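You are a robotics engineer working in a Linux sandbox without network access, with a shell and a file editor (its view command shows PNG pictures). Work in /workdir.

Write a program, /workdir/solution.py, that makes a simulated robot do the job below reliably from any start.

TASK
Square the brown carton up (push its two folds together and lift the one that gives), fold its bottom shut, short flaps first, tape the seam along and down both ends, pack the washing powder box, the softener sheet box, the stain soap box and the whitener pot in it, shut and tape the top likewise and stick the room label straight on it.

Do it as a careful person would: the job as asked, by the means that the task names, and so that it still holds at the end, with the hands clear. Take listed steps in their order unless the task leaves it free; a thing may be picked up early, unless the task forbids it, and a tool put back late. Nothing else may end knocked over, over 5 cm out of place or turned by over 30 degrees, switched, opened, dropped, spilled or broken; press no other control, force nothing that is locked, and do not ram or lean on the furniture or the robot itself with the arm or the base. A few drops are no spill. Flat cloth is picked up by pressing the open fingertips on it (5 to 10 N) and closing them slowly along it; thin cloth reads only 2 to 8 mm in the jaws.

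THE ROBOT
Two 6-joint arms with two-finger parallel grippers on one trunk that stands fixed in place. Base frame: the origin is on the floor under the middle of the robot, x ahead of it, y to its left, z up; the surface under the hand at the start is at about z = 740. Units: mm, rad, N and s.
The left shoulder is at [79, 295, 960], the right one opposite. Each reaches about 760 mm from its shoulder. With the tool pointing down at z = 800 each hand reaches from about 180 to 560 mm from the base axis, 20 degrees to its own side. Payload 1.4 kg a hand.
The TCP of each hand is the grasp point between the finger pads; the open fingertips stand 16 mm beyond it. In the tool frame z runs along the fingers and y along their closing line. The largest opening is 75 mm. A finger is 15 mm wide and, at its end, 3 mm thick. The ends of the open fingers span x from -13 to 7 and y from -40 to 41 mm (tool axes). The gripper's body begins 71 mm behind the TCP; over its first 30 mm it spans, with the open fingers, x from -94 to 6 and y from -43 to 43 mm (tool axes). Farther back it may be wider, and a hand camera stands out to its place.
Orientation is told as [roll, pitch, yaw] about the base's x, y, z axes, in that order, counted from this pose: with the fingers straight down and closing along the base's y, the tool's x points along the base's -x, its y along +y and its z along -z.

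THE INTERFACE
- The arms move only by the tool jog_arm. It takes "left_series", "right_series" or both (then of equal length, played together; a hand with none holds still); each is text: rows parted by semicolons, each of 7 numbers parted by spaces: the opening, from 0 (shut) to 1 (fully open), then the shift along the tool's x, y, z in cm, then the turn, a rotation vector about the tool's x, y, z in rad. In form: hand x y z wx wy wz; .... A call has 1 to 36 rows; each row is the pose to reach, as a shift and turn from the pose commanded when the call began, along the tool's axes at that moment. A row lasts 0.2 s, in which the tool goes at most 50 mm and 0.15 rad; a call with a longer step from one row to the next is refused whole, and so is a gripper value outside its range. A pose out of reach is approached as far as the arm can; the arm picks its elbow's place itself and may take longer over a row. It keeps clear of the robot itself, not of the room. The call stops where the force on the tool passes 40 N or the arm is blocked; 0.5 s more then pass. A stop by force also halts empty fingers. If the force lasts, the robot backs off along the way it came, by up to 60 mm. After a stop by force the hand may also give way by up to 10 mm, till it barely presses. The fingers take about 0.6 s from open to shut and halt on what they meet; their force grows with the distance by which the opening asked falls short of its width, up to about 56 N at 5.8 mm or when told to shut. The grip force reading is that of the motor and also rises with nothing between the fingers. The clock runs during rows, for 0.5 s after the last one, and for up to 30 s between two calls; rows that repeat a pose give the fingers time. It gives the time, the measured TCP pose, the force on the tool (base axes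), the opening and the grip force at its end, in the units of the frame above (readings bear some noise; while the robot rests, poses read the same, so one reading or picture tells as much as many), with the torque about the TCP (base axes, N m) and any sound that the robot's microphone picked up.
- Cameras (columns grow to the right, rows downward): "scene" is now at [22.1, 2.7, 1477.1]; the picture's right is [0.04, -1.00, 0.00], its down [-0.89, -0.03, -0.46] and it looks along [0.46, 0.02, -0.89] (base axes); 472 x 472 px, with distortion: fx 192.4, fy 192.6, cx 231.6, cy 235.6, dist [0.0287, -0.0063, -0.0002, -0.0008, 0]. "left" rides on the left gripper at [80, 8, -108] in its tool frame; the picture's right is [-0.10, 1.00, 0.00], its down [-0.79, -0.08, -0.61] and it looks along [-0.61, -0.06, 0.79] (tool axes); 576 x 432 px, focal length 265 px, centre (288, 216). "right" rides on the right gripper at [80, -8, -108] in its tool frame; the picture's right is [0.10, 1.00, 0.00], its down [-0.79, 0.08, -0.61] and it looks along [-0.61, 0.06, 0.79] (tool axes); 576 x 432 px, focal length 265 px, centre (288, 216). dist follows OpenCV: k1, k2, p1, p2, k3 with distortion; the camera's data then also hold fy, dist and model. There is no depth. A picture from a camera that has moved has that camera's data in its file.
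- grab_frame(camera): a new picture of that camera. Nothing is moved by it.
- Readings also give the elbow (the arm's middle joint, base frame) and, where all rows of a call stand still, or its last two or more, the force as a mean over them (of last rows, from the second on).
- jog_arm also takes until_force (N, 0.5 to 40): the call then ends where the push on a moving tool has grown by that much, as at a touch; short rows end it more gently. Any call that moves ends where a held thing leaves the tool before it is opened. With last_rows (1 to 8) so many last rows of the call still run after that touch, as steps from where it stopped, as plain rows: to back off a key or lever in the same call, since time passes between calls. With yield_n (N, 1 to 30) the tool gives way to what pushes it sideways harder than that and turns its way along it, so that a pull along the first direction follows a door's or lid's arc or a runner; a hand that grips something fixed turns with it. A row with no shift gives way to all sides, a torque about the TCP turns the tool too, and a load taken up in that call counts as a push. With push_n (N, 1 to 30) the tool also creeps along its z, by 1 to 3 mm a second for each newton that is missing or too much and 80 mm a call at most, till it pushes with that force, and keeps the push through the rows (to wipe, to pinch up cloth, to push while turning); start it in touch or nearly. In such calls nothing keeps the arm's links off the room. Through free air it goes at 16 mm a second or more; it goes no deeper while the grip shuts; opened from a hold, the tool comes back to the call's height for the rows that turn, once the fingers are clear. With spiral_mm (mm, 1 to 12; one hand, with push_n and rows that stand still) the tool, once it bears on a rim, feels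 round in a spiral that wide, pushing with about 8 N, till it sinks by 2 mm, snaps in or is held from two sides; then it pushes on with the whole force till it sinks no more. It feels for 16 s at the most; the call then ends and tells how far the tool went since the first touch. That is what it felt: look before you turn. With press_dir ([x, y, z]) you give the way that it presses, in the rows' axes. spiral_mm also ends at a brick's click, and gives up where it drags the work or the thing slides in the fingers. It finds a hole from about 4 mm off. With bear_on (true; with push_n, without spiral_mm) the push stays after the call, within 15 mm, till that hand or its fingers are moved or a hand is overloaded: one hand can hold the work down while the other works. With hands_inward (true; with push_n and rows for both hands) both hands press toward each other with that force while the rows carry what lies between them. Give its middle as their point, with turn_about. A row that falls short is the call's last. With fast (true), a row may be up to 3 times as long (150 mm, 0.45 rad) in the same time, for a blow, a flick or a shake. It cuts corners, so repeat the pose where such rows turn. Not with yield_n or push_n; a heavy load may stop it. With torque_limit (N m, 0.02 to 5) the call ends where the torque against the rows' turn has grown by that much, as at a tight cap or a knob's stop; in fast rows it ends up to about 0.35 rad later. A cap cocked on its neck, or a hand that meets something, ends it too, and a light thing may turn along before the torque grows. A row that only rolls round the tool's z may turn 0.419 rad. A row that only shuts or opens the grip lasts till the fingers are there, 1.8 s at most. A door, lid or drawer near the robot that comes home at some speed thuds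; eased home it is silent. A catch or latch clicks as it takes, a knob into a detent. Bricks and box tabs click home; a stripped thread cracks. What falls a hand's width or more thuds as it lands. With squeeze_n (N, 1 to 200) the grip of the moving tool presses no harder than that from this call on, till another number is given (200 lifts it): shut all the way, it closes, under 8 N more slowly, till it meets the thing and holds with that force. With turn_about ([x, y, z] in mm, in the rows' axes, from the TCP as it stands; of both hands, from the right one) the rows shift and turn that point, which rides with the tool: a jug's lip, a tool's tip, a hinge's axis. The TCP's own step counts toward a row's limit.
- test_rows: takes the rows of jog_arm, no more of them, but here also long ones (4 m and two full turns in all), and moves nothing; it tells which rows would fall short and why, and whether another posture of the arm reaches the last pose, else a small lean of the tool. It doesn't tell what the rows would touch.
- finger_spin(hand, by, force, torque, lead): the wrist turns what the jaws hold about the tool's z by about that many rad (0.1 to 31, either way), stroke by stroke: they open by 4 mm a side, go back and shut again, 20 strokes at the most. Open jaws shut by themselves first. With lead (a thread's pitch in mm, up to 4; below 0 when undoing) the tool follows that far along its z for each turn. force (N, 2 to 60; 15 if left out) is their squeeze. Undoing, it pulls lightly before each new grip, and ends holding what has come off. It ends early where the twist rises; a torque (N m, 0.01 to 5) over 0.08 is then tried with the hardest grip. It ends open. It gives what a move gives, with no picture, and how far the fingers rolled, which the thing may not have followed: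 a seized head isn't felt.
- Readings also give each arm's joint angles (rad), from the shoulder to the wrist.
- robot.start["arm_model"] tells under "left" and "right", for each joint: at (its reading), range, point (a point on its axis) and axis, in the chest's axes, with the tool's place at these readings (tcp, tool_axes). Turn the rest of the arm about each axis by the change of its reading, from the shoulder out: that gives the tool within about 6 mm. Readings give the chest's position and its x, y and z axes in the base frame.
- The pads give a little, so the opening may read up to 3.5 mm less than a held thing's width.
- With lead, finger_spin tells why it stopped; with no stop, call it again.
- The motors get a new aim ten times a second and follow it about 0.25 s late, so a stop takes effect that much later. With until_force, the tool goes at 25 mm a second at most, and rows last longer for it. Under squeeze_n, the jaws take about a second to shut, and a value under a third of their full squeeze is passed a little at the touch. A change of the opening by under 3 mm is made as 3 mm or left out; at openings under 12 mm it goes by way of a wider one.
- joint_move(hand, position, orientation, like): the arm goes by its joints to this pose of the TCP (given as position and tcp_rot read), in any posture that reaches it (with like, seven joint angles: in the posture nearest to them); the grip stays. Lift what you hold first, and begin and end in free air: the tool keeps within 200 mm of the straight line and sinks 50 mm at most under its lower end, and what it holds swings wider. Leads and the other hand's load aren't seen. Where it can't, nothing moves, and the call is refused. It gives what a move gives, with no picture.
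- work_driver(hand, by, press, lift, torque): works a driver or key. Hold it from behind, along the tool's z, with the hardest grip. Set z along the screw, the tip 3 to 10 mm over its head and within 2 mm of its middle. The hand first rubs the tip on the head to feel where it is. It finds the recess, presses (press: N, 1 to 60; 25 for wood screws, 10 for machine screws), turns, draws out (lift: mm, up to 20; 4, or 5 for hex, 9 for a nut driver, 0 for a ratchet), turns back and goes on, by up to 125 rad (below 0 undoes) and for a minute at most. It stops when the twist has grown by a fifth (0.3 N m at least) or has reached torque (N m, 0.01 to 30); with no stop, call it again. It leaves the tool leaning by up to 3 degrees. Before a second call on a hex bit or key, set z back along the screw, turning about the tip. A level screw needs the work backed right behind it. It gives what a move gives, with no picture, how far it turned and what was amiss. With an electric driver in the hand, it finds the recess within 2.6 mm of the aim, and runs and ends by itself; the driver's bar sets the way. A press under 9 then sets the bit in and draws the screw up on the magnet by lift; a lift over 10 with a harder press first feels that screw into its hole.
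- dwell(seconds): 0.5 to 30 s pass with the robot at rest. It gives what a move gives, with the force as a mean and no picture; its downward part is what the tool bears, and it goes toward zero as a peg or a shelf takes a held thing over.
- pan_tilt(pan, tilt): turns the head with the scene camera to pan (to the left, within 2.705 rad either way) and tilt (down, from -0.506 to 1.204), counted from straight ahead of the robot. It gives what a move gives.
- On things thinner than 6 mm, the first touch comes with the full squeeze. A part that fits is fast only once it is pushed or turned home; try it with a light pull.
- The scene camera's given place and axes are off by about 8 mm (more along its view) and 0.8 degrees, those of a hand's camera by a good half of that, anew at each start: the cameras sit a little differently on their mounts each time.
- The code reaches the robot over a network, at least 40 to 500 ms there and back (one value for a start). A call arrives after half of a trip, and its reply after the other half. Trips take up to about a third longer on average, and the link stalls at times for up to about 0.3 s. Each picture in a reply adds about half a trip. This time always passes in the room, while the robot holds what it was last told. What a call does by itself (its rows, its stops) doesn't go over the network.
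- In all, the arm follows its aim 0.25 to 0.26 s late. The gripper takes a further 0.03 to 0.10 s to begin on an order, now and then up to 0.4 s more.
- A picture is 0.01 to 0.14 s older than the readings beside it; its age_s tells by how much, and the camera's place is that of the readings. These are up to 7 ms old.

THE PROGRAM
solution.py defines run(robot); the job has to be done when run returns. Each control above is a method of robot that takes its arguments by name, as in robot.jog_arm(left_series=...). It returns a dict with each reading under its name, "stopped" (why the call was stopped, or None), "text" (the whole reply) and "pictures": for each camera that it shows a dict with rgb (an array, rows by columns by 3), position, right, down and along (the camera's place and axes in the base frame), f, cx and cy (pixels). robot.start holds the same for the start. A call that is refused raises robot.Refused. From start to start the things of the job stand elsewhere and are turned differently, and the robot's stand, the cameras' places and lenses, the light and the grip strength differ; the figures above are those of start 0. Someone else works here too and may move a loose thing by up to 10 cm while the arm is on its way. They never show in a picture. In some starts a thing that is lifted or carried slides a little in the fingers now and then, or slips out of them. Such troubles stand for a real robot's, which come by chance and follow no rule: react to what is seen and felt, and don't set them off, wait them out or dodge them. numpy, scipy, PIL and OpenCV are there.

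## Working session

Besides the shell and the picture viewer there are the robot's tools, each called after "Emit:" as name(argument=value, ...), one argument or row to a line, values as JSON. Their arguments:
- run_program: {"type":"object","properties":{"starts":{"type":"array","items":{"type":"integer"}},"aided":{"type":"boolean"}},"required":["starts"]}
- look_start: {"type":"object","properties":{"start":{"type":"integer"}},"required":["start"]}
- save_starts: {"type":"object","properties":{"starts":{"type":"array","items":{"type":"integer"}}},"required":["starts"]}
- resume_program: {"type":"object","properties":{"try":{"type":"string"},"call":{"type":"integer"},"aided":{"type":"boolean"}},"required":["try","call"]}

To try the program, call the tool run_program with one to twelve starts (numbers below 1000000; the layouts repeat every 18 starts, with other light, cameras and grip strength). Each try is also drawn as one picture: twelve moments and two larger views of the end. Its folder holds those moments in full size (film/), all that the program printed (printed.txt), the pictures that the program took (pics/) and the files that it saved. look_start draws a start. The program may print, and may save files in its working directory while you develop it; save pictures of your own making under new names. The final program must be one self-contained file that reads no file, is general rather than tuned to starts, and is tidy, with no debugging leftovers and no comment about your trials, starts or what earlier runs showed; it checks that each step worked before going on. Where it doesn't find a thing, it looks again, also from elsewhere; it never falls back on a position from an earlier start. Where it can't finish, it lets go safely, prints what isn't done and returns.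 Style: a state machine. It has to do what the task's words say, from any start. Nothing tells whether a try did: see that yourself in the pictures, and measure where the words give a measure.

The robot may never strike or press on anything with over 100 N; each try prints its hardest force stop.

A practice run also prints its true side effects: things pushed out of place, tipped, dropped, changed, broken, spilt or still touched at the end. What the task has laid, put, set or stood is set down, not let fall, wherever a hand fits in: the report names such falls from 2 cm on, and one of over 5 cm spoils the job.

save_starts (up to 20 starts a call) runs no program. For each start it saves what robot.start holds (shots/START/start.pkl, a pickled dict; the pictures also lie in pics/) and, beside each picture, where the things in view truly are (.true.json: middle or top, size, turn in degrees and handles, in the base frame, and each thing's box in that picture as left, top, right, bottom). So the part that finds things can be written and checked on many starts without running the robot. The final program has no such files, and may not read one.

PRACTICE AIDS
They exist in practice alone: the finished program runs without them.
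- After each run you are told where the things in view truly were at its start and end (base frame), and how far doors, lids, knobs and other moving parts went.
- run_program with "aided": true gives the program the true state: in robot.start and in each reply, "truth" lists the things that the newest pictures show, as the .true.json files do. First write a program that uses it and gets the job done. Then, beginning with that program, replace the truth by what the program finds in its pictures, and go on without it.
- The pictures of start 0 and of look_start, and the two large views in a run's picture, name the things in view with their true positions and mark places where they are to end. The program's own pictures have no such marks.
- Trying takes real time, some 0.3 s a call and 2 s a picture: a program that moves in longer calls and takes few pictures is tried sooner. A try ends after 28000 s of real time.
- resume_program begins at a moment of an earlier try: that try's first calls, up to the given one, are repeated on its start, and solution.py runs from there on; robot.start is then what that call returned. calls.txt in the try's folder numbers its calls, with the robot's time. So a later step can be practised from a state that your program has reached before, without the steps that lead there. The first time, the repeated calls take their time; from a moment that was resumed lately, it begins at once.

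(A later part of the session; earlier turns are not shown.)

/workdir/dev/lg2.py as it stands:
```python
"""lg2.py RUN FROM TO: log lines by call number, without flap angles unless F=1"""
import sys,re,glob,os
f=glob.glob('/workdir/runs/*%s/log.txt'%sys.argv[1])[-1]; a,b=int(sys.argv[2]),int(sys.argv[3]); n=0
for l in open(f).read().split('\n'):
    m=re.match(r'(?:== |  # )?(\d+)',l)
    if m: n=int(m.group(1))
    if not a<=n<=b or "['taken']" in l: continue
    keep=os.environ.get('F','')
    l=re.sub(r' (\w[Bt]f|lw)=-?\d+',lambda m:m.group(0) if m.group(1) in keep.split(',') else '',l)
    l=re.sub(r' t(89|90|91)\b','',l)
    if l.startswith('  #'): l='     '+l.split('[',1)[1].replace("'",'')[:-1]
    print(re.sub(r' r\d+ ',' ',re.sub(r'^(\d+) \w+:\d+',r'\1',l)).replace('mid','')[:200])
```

```bash
cd /workdir; cat runs/132_start18/marks.txt; echo; F=lBf,rBf,lw,fBf,bBf python dev/lg2.py 132_start18 172 215 | cut -c1-170
```

```text
fold_short_flaps@151 back_off@175 hold_long_flap@181 back_off@190 fold_long_flaps@194 back_off@200 hold_long_flap@204 fold_short_flaps@213 fold_long_flaps@264 back_off@270 hold_long_flap@274 fold_short_flaps@283 fold_long_flaps@328 take_gun@343 tape_far_end@355 tape_seam@376 back_off@382 lay_gun_down@386 after_taping@392 take_gun@392 tape_far_end@404 tape_seam@424 tape_near_end@450 back_off@455 lay_gun_down@460 after_taping@466 take_gun@466 tape_far_end@478 tape_seam@497 tape_near_end@526 lay_gun_down@544 after_taping@550 tip_over@550 back_off@555 check_turn@559 back_off@560 tip_over@564 check_turn@585 turn_upright@586 bend_near_flap_out@593 back_off@598 hold_far_flap@602 bend_near_flap_out@612 pick_good@629 stow_good@639 back_off@642 stow_good@647 check_good@657 pick_good@660 stow_good@672 check_good@682 pick_good@685 stow_good@694 check_good@703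 pick_good@706 stow_good@715 check_good@725 hold_far_flap@728 fold_short_top_flaps@738 back_off@765 hold_long_flap@771 fold_short_top_flaps@780 fold_right_top_flap@822 back_off@835 hold_long_flap@839 fold_short_top_flaps@849 fold_right_top_flap@891 back_off@904 hold_long_flap@908 back_off@917 hold_right_top_flap@921 fold_left_top_flap@927 back_off@931 hold_right_top_flap@935 back_off@939 hold_right_top_flap@943 fold_left_top_flap@949 back_off@958 hold_right_top_flap@964 back_off@969 hold_right_top_flap@974 back_off@979 hold_right_top_flap@984 back_off@989 hold_right_top_flap@994 back_off@999 hold_right_top_flap@1004 back_off@1009 hold_right_top_flap@1014 back_off@1019 give_up@1024
172 l[299,15,879] e[-2,5,-4] w53 F6 r[452,-63,945] e[6,-6,-2] w1 F5 (375,-37,866) y177 lBf=54 lw=87 rBf=114
173 l[298,15,878] e[-4,5,-4] w53 F8 r[447,-61,931] e[2,1,-1] w1 F10 (374,-38,864) y177 lBf=68 lw=87 rBf=114
     stopped in row 1 (left hand): the held thing left the tool; the commanded pose is now the measured one
175 l[295,15,874] e[-6,5,-8] w53 F6 r[456,-65,922] e[-2,3,-1] w25 F10 (372,-39,864) y176 lBf=81 lw=87 rBf=119
== 175 back_off clock 361
176 l[289,17,863] e[-6,2,-11] w75 F7 r[465,-68,924] e[9,-4,2] w75 F8 (362,-41,864) y174 lBf=87 lw=87 rBf=119
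177 r[458,-66,1029] e[2,-1,6] w75 F13 (357,-39,864) y173 lBf=45 lw=87 rBf=118
178 l[296,15,1004] e[1,0,0] w75 F7 (363,-42,864) y175 lBf=44 lw=87 rBf=70
179 joint_move  
180 joint_move  
    plan stand_bac:1228 ['left', 'right'] spare -12
== 181 hold_long_flap clock 376
   fit see_carto:1338 [-11.   18.9  -6.    0.4] 30 / 72 (364,-21,864) y166 lw=87 rBf=70
   seen [380.9 -11.2 863. ] yaw -6.1 corner 90.1 [30,30,0,0] 
183 r[432,-108,1017] e[1,1,1] w75 F12 (364,-21,864) y166 lBf=44 lw=87 rBf=70
184 r[428,-105,972] e[-4,-2,-9] w75 F11 (364,-21,864) y166 lBf=44 lw=87 rBf=70
185 r[433,-98,959] e[-1,-2,-2] w75 F4 (364,-21,864) y166 lBf=44 lw=87 rBf=70
186 r[434,-97,957] e[1,0,-3] w75 F6 (364,-21,864) y166 lBf=44 lw=87 rBf=70
187 r[434,-98,955] e[1,-1,-4] w3 F7 (352,-4,872) y176 t96 lBf=44 lw=89 rBf=70
188 r[450,-120,955] e[0,-3,-3] w3 F10 (361,-32,872) y-179 t97 lBf=44 lw=88 rBf=70
189 r[450,-119,955] e[0,-2,-1] w3 F3 (359,-34,873) y-178 t97 lBf=44 lw=88 rBf=70
   fit see_carto:1338 [-7.9 -5.1  5.6 -3.7] 27 / 92 (359,-34,873) y-178 t97 lBf=44 lw=88 rBf=70
   seen [382.1 -40.1 863. ] yaw 5.6 corner 86.4 [30,30,0,0] 
   fit see_carto:1338 [-7.9 -5.1  5.6 -3.7] 27 / 92 (359,-34,873) y-178 t97 lBf=44 lw=88 rBf=70
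   seen [382.1 -40.1 863. ] yaw 5.6 corner 86.4 [30,30,0,0] 
== 190 back_off clock 387
191 l[373,252,937] e[-1,-1,-4] w75 F8 r[450,-119,955] e[0,0,-1] w75 F4 (365,-34,864) y178 lBf=44 lw=88 rBf=70
192 r[452,-118,1029] e[2,1,4] w75 F13 (365,-34,864) y178 lBf=44 lw=88 rBf=70
193 l[375,251,1041] e[2,-2,0] w75 F9 (365,-34,864) y178 lBf=44 lw=88 rBf=70
== 194 fold_long_flaps clock 399
195 l[389,75,969] e[-1,2,-4] w2 F6 r[391,-145,970] e[1,-2,-3] w2 F7 (365,-34,864) y178 lBf=44 lw=88 rBf=70
196 l[386,51,968] e[-4,0,-3] w2 F3 r[385,-119,966] e[-5,2,-5] w2 F7 (365,-34,864) y178 lBf=44 lw=87 rBf=70
197 l[395,44,969] e[2,6,-4] w1 F9 r[392,-112,971] e[-1,-3,-3] w2 F8 (365,-36,864) y177 bBf=4 fBf=2 lBf=44 lw=88 rBf=70
198 l[402,43,960] e[12,20,-13] w1 F15 r[401,-113,961] e[10,-18,-12] w2 F14 (365,-36,864) y178 bBf=4 fBf=2 lBf=44 lw=88 rBf=70
199 l[400,44,954] e[18,31,-25] w1 F16 r[402,-111,963] e[17,-26,-15] w2 F16 (365,-35,864) y178 bBf=4 fBf=2 lBf=44 lw=88 rBf=70
200 l[406,44,954] e[29,53,-29] w1 F27 r[403,-111,957] e[25,-46,-20] w1 F23 (369,-33,864) y176 bBf=4 fBf=2 lBf=44 lw=88 rBf=70
== 200 back_off clock 409
201 l[396,52,933] e[-10,8,-21] w2 F3 r[402,-115,945] e[-1,-5,-12] w2 F6 (370,-32,864) y177 lBf=44 lw=88 rBf=70
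202 r[404,-112,1086] e[1,-1,-2] w2 F7 (369,-32,864) y177 lBf=44 lw=87 rBf=70
203 l[408,45,1082] e[2,1,-2] w2 F5 (371,-36,864) y175 lBf=44 lw=87 rBf=70
== 204 hold_long_flap clock 419
   fit see_carto:1338 [-9.1 -1.  -7.5 -2.7] 49 / 74 (371,-36,864) y175 lw=87 rBf=70
   seen [380.9 -36.  863. ] yaw -7.5 corner 87.4 [30,30,0,0] 
206 r[429,-132,1016] e[-1,0,0] w75 F10 (371,-36,864) y175 lBf=44 lw=87 rBf=70
207 r[425,-127,975] e[-5,-1,-6] w75 F8 (371,-36,864) y175 lBf=44 lw=87 rBf=70
208 r[430,-122,960] e[-3,-1,0] w75 F3 (371,-36,864) y175 lBf=44 lw=87 rBf=70
209 r[432,-121,957] e[-1,-1,0] w75 F4 (371,-36,864) y175 lBf=44 lw=87 rBf=70
210 r[434,-122,957] e[0,-1,0] w3 F3 (378,-28,873) y174 t97 lBf=45 lw=88 rBf=70
211 r[450,-115,957] e[0,-1,-1] w3 F10 (383,-28,871) y-178 t96 lBf=45 lw=88 rBf=70
212 r[450,-115,956] e[0,-2,0] w3 F4 (381,-29,871) y-177 t96 lBf=45 lw=88 rBf=70
   fit see_carto:1338 [ 4.7  2.7 -1.5  1.9] 27 / 69 (381,-29,871) y-177 t96 lBf=45 lw=88 rBf=70
   seen [394.7 -32.3 863. ] yaw -1.5 corner 89.3 [30,30,0,0] 
== 213 fold_short_flaps clock 430
215 l[219,14,949] e[0,1,0] w75 F7 (381,-29,871) y-177 t96 bBf=-2 lBf=45 lw=88 rBf=70
```

```bash
cd /workdir && F=lBf,rBf,lw python dev/lg2.py 132_start18 222 263 | cut -c1-130
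```

```text
222 r[451,-115,958] e[1,0,1] w3 F8 l[292,16,893] e[-8,7,-7] w75 F6 (382,-34,865) y-177 lBf=45 lw=88 rBf=94
223 r[451,-115,958] e[1,0,2] w3 F5 l[298,13,886] e[-12,8,-9] w64 F7 (384,-35,865) y-177 lBf=45 lw=87 rBf=105
224 r[452,-117,958] e[2,-2,1] w3 F6 l[303,11,886] e[-14,7,-14] w53 F7 (385,-36,865) y-177 lBf=44 lw=87 rBf=107
225 r[452,-117,958] e[2,-2,1] w3 F7 l[305,11,888] e[-17,9,-15] w53 F7 (386,-37,865) y-177 lBf=44 lw=87 rBf=106
226 l[303,12,877] e[-2,1,-10] w53 F9 r[452,-118,958] e[0,0,1] w3 F10 (385,-37,865) y-178 lBf=44 lw=87 rBf=115
227 r[452,-119,959] e[-1,-1,0] w30 F7 (385,-35,864) y-176 lBf=44 lw=87 rBf=115
228 r[440,-127,1031] e[7,3,1] w30 F2 (385,-35,864) y-176 lBf=44 lw=87 rBf=115
229 r[534,-53,980] e[-4,3,4] w1 F2 (385,-35,864) y-176 lBf=44 lw=87 rBf=115
230 l[300,14,870] e[-2,1,-7] w53 F6 r[515,-57,965] e[-2,1,-8] w1 F12 (385,-34,864) y-176 lBf=44 lw=87 rBf=124
231 l[302,14,870] e[0,1,-7] w53 F6 r[477,-54,962] e[-20,5,-15] w1 F10 (385,-34,864) y-176 lBf=44 lw=87 rBf=122
232 l[303,15,869] e[0,2,-7] w54 F5 r[460,-60,958] e[-21,2,-20] w1 F11 (384,-35,864) y-177 lBf=49 lw=87 rBf=122
233 l[304,14,870] e[1,2,-7] w54 F5 r[443,-64,950] e[-25,-1,-22] w1 F8 (385,-35,864) y-177 lBf=59 lw=87 rBf=122
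234 l[303,14,869] e[1,1,-8] w53 F3 r[439,-66,946] e[-22,-1,-13] w1 F5 (385,-36,864) y-177 lBf=62 lw=87 rBf=122
235 l[303,14,870] e[1,1,-7] w53 F5 r[434,-66,929] e[-24,2,-12] w1 F7 (385,-36,864) y-177 lBf=75 lw=87 rBf=122
236 l[302,17,868] e[-1,4,-9] w53 F6 r[441,-73,910] e[-21,1,-14] w1 F9 (390,-36,864) y-177 lBf=89 lw=92 rBf=125
237 l[301,17,867] e[-2,4,-10] w53 F4 r[458,-70,910] e[-18,3,-4] w25 F12 (393,-36,864) y-175 lBf=86 lw=92 rBf=127
238 l[298,16,860] e[-2,-1,-7] w53 F6 r[503,-79,907] e[-3,-4,-10] w74 F14 (392,-35,864) y-174 lBf=47 lw=89 rBf=135
239 l[298,16,860] e[-2,-1,-7] w53 F6 r[491,-75,899] e[-4,-1,-24] w74 F14 (392,-35,864) y-174 lBf=47 lw=89 rBf=135
240 l[295,17,857] e[-5,1,-10] w53 F4 r[497,-75,898] e[4,-1,-21] w74 F13 (390,-34,864) y-174 lBf=47 lw=89 rBf=138
241 l[295,17,857] e[-6,1,-10] w53 F6 r[490,-73,900] e[4,-1,-21] w74 F13 (390,-34,864) y-174 lBf=47 lw=89 rBf=138
242 l[289,23,852] e[-11,6,-15] w53 F4 r[499,-74,895] e[12,-1,-12] w74 F9 (378,-31,864) y-175 lBf=46 lw=88 rBf=137
243 l[289,23,852] e[-12,7,-15] w53 F4 r[487,-68,886] e[10,-1,-16] w74 F12 (377,-31,864) y-175 lBf=47 lw=88 rBf=137
244 l[290,23,853] e[-10,6,-14] w53 F5 r[482,-67,885] e[10,-1,-12] w55 F12 (376,-31,864) y-175 lBf=47 lw=88 rBf=137
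245 l[289,25,852] e[-11,8,-15] w53 F5 r[479,-69,888] e[5,-2,-5] w40 F13 (371,-31,864) y-176 lBf=44 lw=86 rBf=135
246 l[290,25,852] e[-11,8,-15] w53 F4 r[480,-66,890] e[3,-2,1] w40 F10 (371,-31,864) y-177 lBf=44 lw=86 rBf=135
247 l[295,27,855] e[-6,10,-12] w53 F7 r[481,-66,892] e[1,-2,11] w34 F9 (372,-26,864) y178 lBf=42 lw=86 rBf=134
248 l[297,25,857] e[-4,8,-10] w53 F5 r[486,-65,892] e[-1,-3,19] w34 F14 (375,-27,866) y179 lBf=43 lw=86 rBf=134
     stopped in row 2 (right hand): the held thing left the tool; the commanded pose is now the measured one
250 r[492,-66,902] e[5,-1,10] w25 F14 l[284,25,862] e[-13,4,-16] w75 F7 (371,-27,864) y-180 lBf=29 lw=88 rBf=123
251 r[492,-65,902] e[5,0,10] w25 F9 l[292,24,873] e[-19,7,-14] w75 F7 (372,-27,864) y-180 lBf=30 lw=88 rBf=112
252 r[492,-66,902] e[6,-1,10] w25 F10 l[291,24,862] e[-22,8,-13] w75 F5 (372,-27,864) y-180 lBf=29 lw=88 rBf=122
253 r[492,-66,900] e[6,-1,8] w25 F8 l[300,17,866] e[-18,4,-11] w55 F8 (379,-30,864) y-178 lBf=35 lw=86 rBf=125
254 r[495,-68,900] e[8,-3,8] w25 F4 l[301,18,866] e[-16,3,-12] w41 F3 (383,-29,864) y-180 lBf=36 lw=86 rBf=136
     stopped in row 2 (left hand): the held thing left the tool; the commanded pose is now the measured one
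256 r[497,-68,901] e[11,-3,9] w25 F4 l[299,20,866] e[-17,6,-16] w24 F6 (388,-28,865) y180 lBf=36 lw=84 rBf=155
257 r[497,-68,901] e[11,-3,9] w25 F4 l[300,22,868] e[-19,9,-16] w24 F8 (387,-27,866) y180 lBf=36 lw=84 rBf=155
258 dwell  (388,-27,866) y180 lBf=36 lw=84 rBf=155
259 l[308,19,864] e[5,1,1] w75 F8 r[500,-66,892] e[-2,3,5] w75 F13 (386,-25,864) y178 lBf=36 lw=87 rBf=118
260 l[338,-11,1011] e[-1,2,0] w1 F3 r[466,-39,1003] e[1,-1,-8] w1 F10 (386,-24,864) y179 lBf=37 lw=87 rBf=106
261 joint_move  
262 joint_move  
```

```bash
cd /workdir && F=ltf,rtf,btf,ftf python dev/lg2.py 132_start18 764 835 | cut -c1-150 | grep -v joint_move
```

```text
764 l[302,102,829] e[-2,2,5] w54 F5 r[412,-29,857] e[-10,-5,-3] w1 F9 (352,13,790) y-29 ltf=83 rtf=69
765 l[301,101,828] e[-3,2,4] w54 F6 r[422,-36,850] e[-12,-1,0] w25 F9 (350,13,790) y-30 ltf=84 rtf=78
== 765 back_off clock 1419
766 l[295,104,828] e[-6,3,-1] w75 F5 r[423,-40,838] e[1,-4,-12] w74 F10 (350,14,790) y-30 ltf=81 rtf=97
767 r[424,-37,987] e[2,-1,6] w74 F10 (350,14,790) y-30 ltf=81 rtf=49
768 l[302,99,969] e[2,-3,10] w75 F5 (350,13,790) y-30 ltf=49 rtf=49
== 771 hold_long_flap clock 1431
   fit see_carto:1338 [-23.9  -5.4  -6.2   0. ] 72 / 85 F(386,81,790) L(254,70,790) y-30 ltf=49
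   seen [355.7  14.8 792. ] yaw -30.1 corner 90.0 [30,30,0,0] wash[354,49,763]y151t0 soft[320,-12,759]y153t3 stai[319,-11,785]y-118t3 whit[353,49,799]
773 r[359,-94,943] e[-2,0,-2] w74 F9 (350,13,790) y-30 ltf=49 rtf=49
774 r[361,-92,907] e[-4,-3,-3] w74 F2 (350,13,790) y-30 ltf=49 rtf=49
775 r[365,-84,886] e[-4,0,-1] w74 F3 (350,13,790) y-30 ltf=49 rtf=49
776 r[369,-82,886] e[-1,2,-1] w3 F5 (350,18,790) y-28 btf=-9 ltf=49 rtf=49
777 r[454,-118,886] e[-3,-4,-1] w3 F11 (408,-25,790) y-13 btf=-7 ltf=49 rtf=49
778 r[454,-118,885] e[-3,-4,0] w3 F4 (407,-25,790) y-13 btf=-7 ltf=49 rtf=49
779 r[454,-118,886] e[-4,-7,1] w3 F10 (408,-25,790) y-13 btf=-7 ltf=49 rtf=49
   fit see_carto:1338 [-4.2 -3.8  3.9  0. ] 41 / 70 (408,-25,790) y-13 btf=-7 ltf=49 rtf=49
   seen [415.8 -23.8 792. ] yaw -11.1 corner 90.0 [30,30,0,0] wash[402,8,763]y168t0 soft[387,-59,759]y171t3 stai[386,-58,785]y-100t3 whit[401,8,799]y-
== 780 fold_short_top_flaps clock 1444
781 l[227,56,902] e[-3,0,0] w1 F2 (408,-25,790) y-13 btf=-7 ltf=49 rtf=49
782 r[454,-118,885] e[0,-1,-1] w3 F9 l[229,59,860] e[-4,4,0] w1 F2 (408,-25,790) y-13 btf=-8 ltf=49 rtf=49
783 r[454,-119,885] e[0,-1,0] w3 F9 l[270,44,872] e[8,-2,7] w1 F7 (408,-25,790) y-13 btf=-8 ltf=49 rtf=49
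784 r[453,-118,886] e[-1,-1,0] w3 F8 l[283,42,880] e[11,-3,3] w1 F6 (408,-25,790) y-13 btf=-8 ltf=49 rtf=49
785 r[453,-118,885] e[-1,-1,0] w3 F9 l[298,40,893] e[13,-4,6] w1 F8 (408,-25,790) y-13 btf=-8 ltf=49 rtf=49
786 r[453,-118,885] e[-1,-1,0] w3 F9 l[292,44,886] e[8,-1,3] w30 F6 (408,-25,790) y-13 btf=-8 ltf=49 rtf=49
787 r[453,-118,885] e[-1,-1,0] w3 F10 l[295,45,874] e[6,2,-1] w60 F6 (408,-25,790) y-13 btf=-8 ltf=49 rtf=49
788 r[453,-119,885] e[-1,-1,-1] w3 F9 l[301,40,871] e[6,1,1] w75 F3 (407,-25,790) y-13 btf=-8 ltf=49 rtf=49
789 r[452,-119,885] e[-2,-1,-1] w3 F10 l[312,40,863] e[5,3,-1] w75 F6 (407,-25,790) y-13 btf=-8 ltf=49 rtf=49
790 r[453,-118,885] e[-1,-1,0] w3 F7 l[318,37,850] e[1,3,-5] w75 F7 (407,-25,790) y-13 btf=-8 ltf=53 rtf=49
791 r[454,-118,886] e[0,0,0] w3 F4 l[324,35,838] e[-3,3,-5] w75 F6 (407,-25,790) y-13 btf=-8 ltf=69 rtf=49
792 r[454,-118,886] e[0,-1,0] w3 F7 l[327,35,824] e[-5,2,-4] w75 F6 (407,-25,790) y-13 btf=-8 ltf=85 rtf=49
793 r[454,-118,886] e[0,-1,0] w3 F5 l[328,35,816] e[-10,3,-6] w64 F9 (407,-25,790) y-12 btf=-8 ltf=99 rtf=49
794 r[454,-118,886] e[0,-1,0] w3 F5 l[331,33,818] e[-13,2,-8] w53 F7 (407,-26,790) y-12 btf=-8 ltf=100 rtf=49
795 r[454,-118,886] e[0,-1,0] w3 F4 l[332,34,818] e[-15,3,-9] w53 F8 (407,-26,790) y-12 btf=-8 ltf=100 rtf=49
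796 l[333,33,816] e[0,-1,-2] w53 F8 r[454,-119,885] e[-1,-1,0] w3 F9 (407,-26,790) y-12 btf=-8 ltf=100 rtf=49
797 r[453,-120,885] e[-1,-1,-1] w30 F5 (407,-26,790) y-12 ltf=100 rtf=49
798 r[438,-126,960] e[7,0,3] w30 F2 (406,-26,790) y-12 ltf=100 rtf=49
799 r[548,-71,906] e[-2,0,2] w1 F11 (406,-26,790) y-12 ltf=100 rtf=49
800 l[333,33,816] e[0,-1,1] w53 F8 r[528,-71,890] e[-3,-2,-12] w1 F10 (406,-26,790) y-12 ltf=100 rtf=49
801 l[333,33,816] e[1,-1,1] w53 F10 r[492,-60,891] e[-20,6,-17] w1 F9 (406,-26,790) y-12 ltf=100 rtf=49
802 l[333,33,816] e[1,-1,1] w53 F9 r[466,-63,885] e[-28,4,-24] w1 F10 (407,-26,790) y-12 ltf=100 rtf=51
803 l[333,33,816] e[1,-1,1] w53 F8 r[448,-66,876] e[-34,1,-26] w1 F8 (407,-26,790) y-13 ltf=100 rtf=49
804 l[333,33,816] e[1,-1,1] w53 F7 r[443,-68,866] e[-32,-3,-22] w1 F9 (407,-26,790) y-13 ltf=100 rtf=49
805 l[334,33,816] e[1,0,1] w53 F8 r[447,-70,850] e[-26,-4,-21] w1 F8 (407,-26,790) y-13 ltf=100 rtf=49
806 l[334,34,815] e[1,1,0] w53 F7 r[456,-72,837] e[-18,-4,-17] w1 F8 (407,-26,790) y-13 ltf=100 rtf=49
807 l[333,32,814] e[0,-1,-1] w53 F7 r[466,-74,837] e[-22,-2,-9] w25 F12 (411,-27,790) y-10 ltf=102 rtf=33
808 l[335,28,815] e[2,-4,1] w53 F6 r[502,-76,838] e[-17,7,-10] w74 F13 (421,-31,790) y-7 ltf=103 rtf=-8
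809 l[335,27,815] e[2,-5,1] w53 F7 r[500,-84,834] e[-21,9,-18] w74 F11 (421,-31,790) y-7 ltf=103 rtf=-9
810 l[334,29,813] e[1,-3,-1] w53 F6 r[502,-87,832] e[-23,11,-12] w74 F8 (421,-31,790) y-7 ltf=107 rtf=-9
811 l[332,28,812] e[-1,-4,-2] w53 F5 r[519,-89,826] e[-11,11,-3] w74 F9 (436,-39,790) y-3 ltf=114 rtf=-10
812 l[332,29,812] e[-1,-3,-2] w53 F6 r[520,-92,822] e[-2,8,-1] w74 F10 (436,-39,790) y-3 ltf=114 rtf=-9
813 l[333,28,812] e[0,-4,-2] w53 F6 r[516,-102,804] e[3,-2,-10] w55 F9 (436,-39,790) y-3 ltf=114 rtf=-3
814 l[333,28,812] e[0,-4,-2] w53 F6 r[512,-99,805] e[5,-5,-13] w55 F11 (436,-39,790) y-3 ltf=114
815 l[334,27,814] e[1,-5,0] w53 F7 r[503,-93,808] e[-1,-4,-12] w40 F8 (436,-39,790) y-3 ltf=111 rtf=6
816 l[335,28,814] e[2,-4,0] w53 F8 r[508,-88,816] e[-1,1,-2] w25 F7 (436,-39,790) y-3 ltf=109 rtf=6
817 l[335,28,814] e[2,-4,0] w53 F5 r[510,-90,815] e[-1,1,2] w25 F3 (436,-39,790) y-3 ltf=108 rtf=6
818 dwell  (436,-39,790) y-3 ltf=108 rtf=6
819 l[335,28,818] e[7,-2,2] w75 F2 r[506,-93,810] e[-4,-1,-6] w75 F8 (437,-39,790) y-4 ltf=93 rtf=-2
820 l[355,-4,930] e[-3,3,-9] w1 F4 r[477,-57,933] e[-1,-2,-7] w1 F8 (438,-39,790) y-4 ltf=66 rtf=6
   fit see_carto:1338 [25.4 -7.7  6.6  0. ] 40 / 69 (438,-39,790) y-4 ltf=66
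   seen [443.6 -38.4 792. ] yaw -4.5 corner 90.0 [58,90,0,0] wash[427,-7,763]y176t0 soft[422,-76,759]y179t3 stai[421,-75,785]y-92t3 whit[426,-8,799]y-
== 822 fold_right_top_flap clock 1508
823 l[387,38,943] e[0,-2,3] w64 F12 r[397,-145,900] e[-3,-1,-2] w1 F3 (438,-39,790) y-4 ltf=66 rtf=6
824 l[382,43,890] e[-5,4,0] w64 F2 (438,-39,790) y-4 ltf=66 rtf=6
825 l[387,40,873] e[-1,0,3] w64 F3 (438,-39,790) y-4 ltf=66 rtf=6
826 l[385,42,848] e[-3,2,-2] w64 F4 (438,-39,790) y-4 ltf=76 rtf=6
827 l[386,42,835] e[-3,4,-1] w64 F8 (438,-39,790) y-4 ltf=92 rtf=6
828 l[386,39,835] e[-4,1,-1] w3 F9 (439,-44,790) y-2 ltf=91 rtf=6
829 l[385,40,835] e[-1,0,-1] w3 F11 r[398,-122,897] e[-4,-1,-3] w1 F4 (439,-44,790) y-2 ltf=91 rtf=6
830 l[384,41,835] e[-2,2,-1] w3 F7 r[406,-115,898] e[0,-7,-4] w1 F10 (439,-43,792) y-2 t88 ftf=2 ltf=91 rtf=6
831 l[385,48,835] e[-1,8,0] w3 F10 r[408,-107,891] e[5,-17,-11] w0 F11 (439,-35,792) y-3 ftf=2 ltf=91 rtf=6
832 l[387,58,835] e[2,19,0] w3 F10 r[406,-99,889] e[5,-22,-18] w0 F13 (441,-24,790) y-3 ftf=2 ltf=91 rtf=6
833 l[390,70,836] e[4,31,0] w3 F14 r[410,-84,879] e[8,-36,-29] w0 F20 (445,-9,790) y-2 ftf=2 ltf=91 rtf=6
834 l[393,76,836] e[7,37,0] w3 F16 r[415,-77,880] e[13,-52,-37] w0 F26 (450,-2,790) y-1 ftf=2 ltf=91 rtf=6
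835 l[394,79,836] e[8,40,1] w3 F14 r[421,-74,871] e[19,-68,-43] w0 F26 (452,2,790) y-1 ftf=2 ltf=91 rtf=6
== 835 back_off clock 1526
```

```bash
cd /workdir && F=ltf,rtf,btf,ftf python dev/lg2.py 132_start18 904 975 | cut -c1-130 | grep -v joint_move
```

```text
904 l[384,102,835] e[8,38,1] w3 F12 r[357,-50,841] e[-32,-57,-73] w2 F22 (419,12,790) y-14 ftf=5 ltf=91 rtf=42
== 904 back_off clock 1636
905 l[383,99,834] e[-1,-3,-2] w75 F11 r[343,-62,819] e[-15,-11,-22] w2 F2 (422,35,791) y-14 ftf=-4 ltf=93 rtf=42
906 r[358,-53,976] e[0,-2,6] w2 F5 (422,35,791) y-14 ftf=-4 ltf=93 rtf=42
907 l[384,104,962] e[0,2,-3] w75 F6 (421,36,790) y-15 ltf=69 rtf=42
== 908 hold_long_flap clock 1646
   fit see_carto:1338 [12.6 64.5  0.5  0. ] 54 / 75 F(438,111,790) L(313,65,790) y-15 ltf=69 rtf=42
   seen [426.5  37.  792. ] yaw -15.5 corner 90.0 [30,30,0,0] wash[418,70,763]y165t0 soft[398,2,759]y167t3 stai[398,2,785]y-104t3 
   fit see_carto:1338 [12.5 64.5  0.5  0. ] 54 / 73 F(438,111,790) L(313,65,790) y-15 ltf=69 rtf=42
   seen [426.5  37.  792. ] yaw -15.6 corner 90.0 [30,30,0,0] wash[418,70,763]y165t0 soft[398,2,759]y167t3 stai[398,2,785]y-104t3 
910 r[457,-68,947] e[-3,-1,2] w75 F11 (421,36,790) y-15 ltf=69 rtf=42
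911 r[456,-64,911] e[-6,-2,1] w75 F3 (421,36,790) y-15 ltf=69 rtf=42
912 r[463,-57,887] e[-3,-1,2] w75 F3 (421,36,790) y-15 ltf=69 rtf=42
913 r[466,-56,887] e[0,0,3] w3 F4 (420,38,790) y-14 btf=-8 ltf=69 rtf=42
914 r[461,-107,885] e[4,8,-2] w3 F10 (414,-7,795) y-13 t94 btf=-6 ltf=69 rtf=42
915 r[461,-106,885] e[4,8,0] w3 F9 (414,-7,795) y-12 t94 btf=-6 ltf=69 rtf=42
916 r[460,-109,885] e[6,9,0] w3 F11 (414,-9,796) y-13 t95 btf=-6 ltf=69 rtf=42
   fit see_carto:1338 [2.2 5.5 2.4 0. ] 29 / 87 (414,-9,796) y-13 t95 btf=-6 ltf=69 rtf=42
   seen [422.2 -14.5 792. ] yaw -12.6 corner 90.0 [30,30,0,0] wash[410,26,772]y168t5 soft[394,-42,762]y170t5 stai[393,-44,788]y-10
   fit see_carto:1338 [2.2 5.5 2.4 0. ] 29 / 87 (414,-9,796) y-13 t95 btf=-6 ltf=69 rtf=42
   seen [422.2 -14.5 792. ] yaw -12.6 corner 90.0 [30,30,0,0] wash[410,26,772]y168t5 soft[394,-42,762]y170t5 stai[393,-44,788]y-10
== 917 back_off clock 1658
918 l[369,256,937] e[-1,0,-3] w75 F8 r[459,-110,887] e[-1,0,2] w75 F10 (419,-13,790) y-17 ltf=69 rtf=42
919 r[463,-109,1019] e[2,0,4] w75 F11 (419,-13,790) y-17 ltf=69 rtf=42
920 l[372,255,1040] e[1,0,-1] w75 F8 (419,-13,790) y-17 ltf=69 rtf=42
== 921 hold_right_top_flap clock 1669
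   fit see_carto:1338 [ 4.1  7.  -2.6  0. ] 53 / 76 (419,-13,790) y-17 ltf=69
   seen [424.1 -13.  792. ] yaw -17.6 corner 90.0 [30,30,0,0] wash[417,20,763]y164t0 soft[396,-47,759]y166t3 stai[396,-47,785]y-10
923 r[375,-44,928] e[-3,0,-2] w1 F3 (419,-13,790) y-17 ltf=69 rtf=42
924 r[386,-27,898] e[5,5,13] w1 F6 (419,-13,790) y-17 ltf=69 rtf=42
925 r[396,-14,893] e[16,16,39] w1 F16 (419,-13,790) y-17 ltf=69 rtf=42
926 r[393,-15,891] e[23,30,61] w1 F26 (419,-13,790) y-17 ltf=69 rtf=42
927 r[391,-30,891] e[29,29,63] w1 F31 (419,-13,790) y-17 btf=-9 ltf=69 rtf=42
== 927 fold_left_top_flap clock 1678
928 l[422,104,902] e[-1,4,0] w2 F3 (419,-13,790) y-17 btf=-10 ltf=69 rtf=42
929 r[391,-33,883] e[1,-3,-8] w1 F12 l[411,81,894] e[-6,3,-6] w2 F8 (419,-14,790) y-17 btf=-9 ltf=69 rtf=42
930 r[390,-36,882] e[0,-6,-10] w1 F12 l[420,76,901] e[-1,1,-2] w2 F4 (419,-15,792) y-17 t92 btf=-9 ltf=69 rtf=42
931 r[389,-36,880] e[-2,-6,-11] w1 F12 l[410,60,897] e[-5,1,-6] w1 F8 (417,-19,797) y-17 t96 ltf=69 rtf=42
== 931 back_off clock 1686
932 l[410,63,892] e[0,3,-5] w1 F7 r[386,-37,876] e[-2,-1,-4] w0 F22 (417,-19,796) y-17 t95 ltf=69 rtf=42
933 r[392,-37,1011] e[3,-1,1] w1 F4 (419,-36,790) y-21 ltf=69 rtf=42
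934 l[412,63,1026] e[2,2,-1] w2 F4 (419,-36,790) y-21 ltf=69 rtf=42
== 935 hold_right_top_flap clock 1698
   fit see_carto:1338 [  0.3 -22.6  -3.7   0. ] 58 / 75 (419,-36,790) y-21 ltf=69 rtf=42
   seen [424.4 -35.7 792. ] yaw -21.3 corner 90.0 [30,30,0,0] wash[419,-2,763]y160t0 soft[393,-68,759]y162t3 stai[393,-68,785]y-10
937 r[374,-64,927] e[-2,-1,-3] w1 F4 (419,-36,790) y-21 ltf=69 rtf=42
938 r[385,-47,898] e[5,5,13] w1 F5 (419,-36,790) y-21 ltf=69 rtf=42
939 r[398,-33,897] e[18,17,43] w1 F19 (426,-27,790) y-20 ltf=69 rtf=42
== 939 back_off clock 1704
940 l[375,256,947] e[0,1,0] w2 F8 r[398,-36,890] e[-1,-3,-7] w1 F1 (426,-27,790) y-20 ltf=69 rtf=42
941 r[397,-32,1028] e[-1,1,1] w1 F6 (426,-27,790) y-20 ltf=69 rtf=42
942 l[376,258,1049] e[1,3,3] w2 F9 (426,-27,790) y-20 ltf=69 rtf=42
== 943 hold_right_top_flap clock 1714
   fit see_carto:1338 [7.5 8.7 0.3 0. ] 54 / 74 (426,-27,790) y-20 ltf=69 rtf=42
   seen [431.9 -26.9 792. ] yaw -21.0 corner 90.0 [30,30,0,0] wash[427,6,763]y161t0 soft[401,-60,759]y162t3 stai[401,-59,785]y-109
945 r[381,-57,924] e[-3,-2,-6] w1 F5 (426,-27,790) y-20 ltf=69 rtf=42
946 r[393,-40,898] e[5,4,13] w1 F6 (426,-27,790) y-20 ltf=69 rtf=42
947 r[402,-25,894] e[15,16,39] w1 F14 (427,-27,790) y-21 ltf=69 rtf=42
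948 r[400,-26,891] e[23,30,62] w1 F25 (427,-27,790) y-21 ltf=69 rtf=42
949 r[397,-38,891] e[28,32,63] w1 F31 (427,-27,790) y-21 btf=-8 ltf=69 rtf=42
== 949 fold_left_top_flap clock 1722
950 l[436,89,902] e[-2,2,0] w2 F4 (427,-27,790) y-21 btf=-9 ltf=69 rtf=42
951 r[397,-42,883] e[0,-4,-8] w1 F11 l[424,67,894] e[-6,1,-6] w2 F7 (427,-27,791) y-21 btf=-8 ltf=69 rtf=42
952 r[395,-45,881] e[-2,-7,-10] w1 F12 l[431,62,900] e[-3,1,-4] w2 F5 (427,-28,792) y-21 t92 btf=-8 ltf=69 rtf=42
953 r[395,-45,881] e[-2,-7,-10] w1 F13 l[423,47,898] e[-3,1,-6] w1 F9 (425,-33,798) y-20 t97 ltf=69 rtf=42
954 r[395,-45,881] e[-2,-6,-10] w1 F15 l[431,43,898] e[8,8,-6] w1 F8 (425,-33,798) y-20 t97 ltf=69 rtf=42
955 r[394,-45,881] e[-2,-7,-10] w1 F15 l[426,43,896] e[10,12,-9] w1 F12 (425,-33,798) y-20 t97 ltf=69 rtf=42
956 r[394,-48,880] e[-3,-10,-11] w1 F17 l[426,37,897] e[19,22,-5] w1 F14 (425,-35,800) y-20 t99 ftf=2 ltf=69 rtf=42
957 r[393,-51,879] e[-3,-13,-12] w1 F19 l[425,32,900] e[25,26,0] w1 F18 (426,-36,802) y-20 t100 ftf=4 ltf=69 rtf=42
     stopped in row 2 (right hand): the force on the tool passed its limit at 74 N (the readings are from after the stop); the com
958 r[371,-63,848] e[0,0,0] w1 F4 l[406,15,876] e[0,0,0] w2 F4 (376,-98,790) y-2 ltf=70 rtf=42
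== 958 back_off clock 1737
959 l[407,16,876] e[1,0,0] w2 F3 r[374,-59,852] e[3,4,5] w1 F4 (376,-98,790) y-2 ltf=69 rtf=42
960 r[376,-59,991] e[6,4,14] w1 F4 (376,-99,790) y-2 ltf=69 rtf=42
961 l[408,17,1022] e[2,2,16] w2 F5 (376,-98,790) y-2 ltf=69 rtf=42
== 964 hold_right_top_flap clock 1748
   fit see_carto:1338 [-47.6 -28.9  16.5   0. ] 13 / 58 (376,-98,790) y-2 ltf=69 rtf=42
   seen [384.3 -55.8 792. ] yaw -4.5 corner 90.0 [30,30,0,0] wash[360,-84,762]y180t3 soft[361,-147,759]y179t3 stai[361,-150,785]y-
   fit see_carto:1338 [-49.2 -67.7  18.9   0. ] 85 / 108 (376,-98,790) y-2 ltf=69 rtf=42
   seen [382.7 -94.6 792. ] yaw -2.1 corner 90.0 [30,30,0,0] wash[360,-84,762]y180t3 soft[361,-147,759]y179t3 stai[361,-150,785]y-
966 r[345,-137,927] e[-1,0,-3] w1 F4 (376,-98,790) y-2 ltf=69 rtf=42
967 r[347,-119,895] e[0,5,10] w0 F8 (376,-98,790) y-2 ltf=69 rtf=42
968 r[359,-105,888] e[13,17,33] w1 F18 (376,-98,790) y-2 ltf=69 rtf=42
     stopped in row 2 (right hand): the force on the tool passed its limit at 40 N (the readings are from after the stop); the com
969 r[358,-105,896] e[0,0,0] w1 F4 (376,-98,790) y-2 ltf=69 rtf=42
== 969 back_off clock 1758
970 l[370,256,934] e[-3,1,-8] w2 F4 r[358,-105,897] e[0,0,1] w1 F8 (376,-98,790) y-2 ltf=69 rtf=42
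971 r[362,-106,1016] e[4,0,-10] w1 F4 (376,-98,790) y-2 ltf=69 rtf=42
972 l[374,255,1033] e[1,0,-9] w2 F9 (376,-98,790) y-2 ltf=69 rtf=42
== 974 hold_right_top_flap clock 1769
   fit see_carto:1338 [-0.3  0.2 -0.2 -0. ] 83 / 110 (376,-98,790) y-2 ltf=69 rtf=42
   seen [382.4 -94.4 792. ] yaw -2.3 corner 90.0 [30,30,0,0] wash[360,-84,762]y180t3 soft[361,-147,759]y179t3 stai[361,-150,785]y-
```

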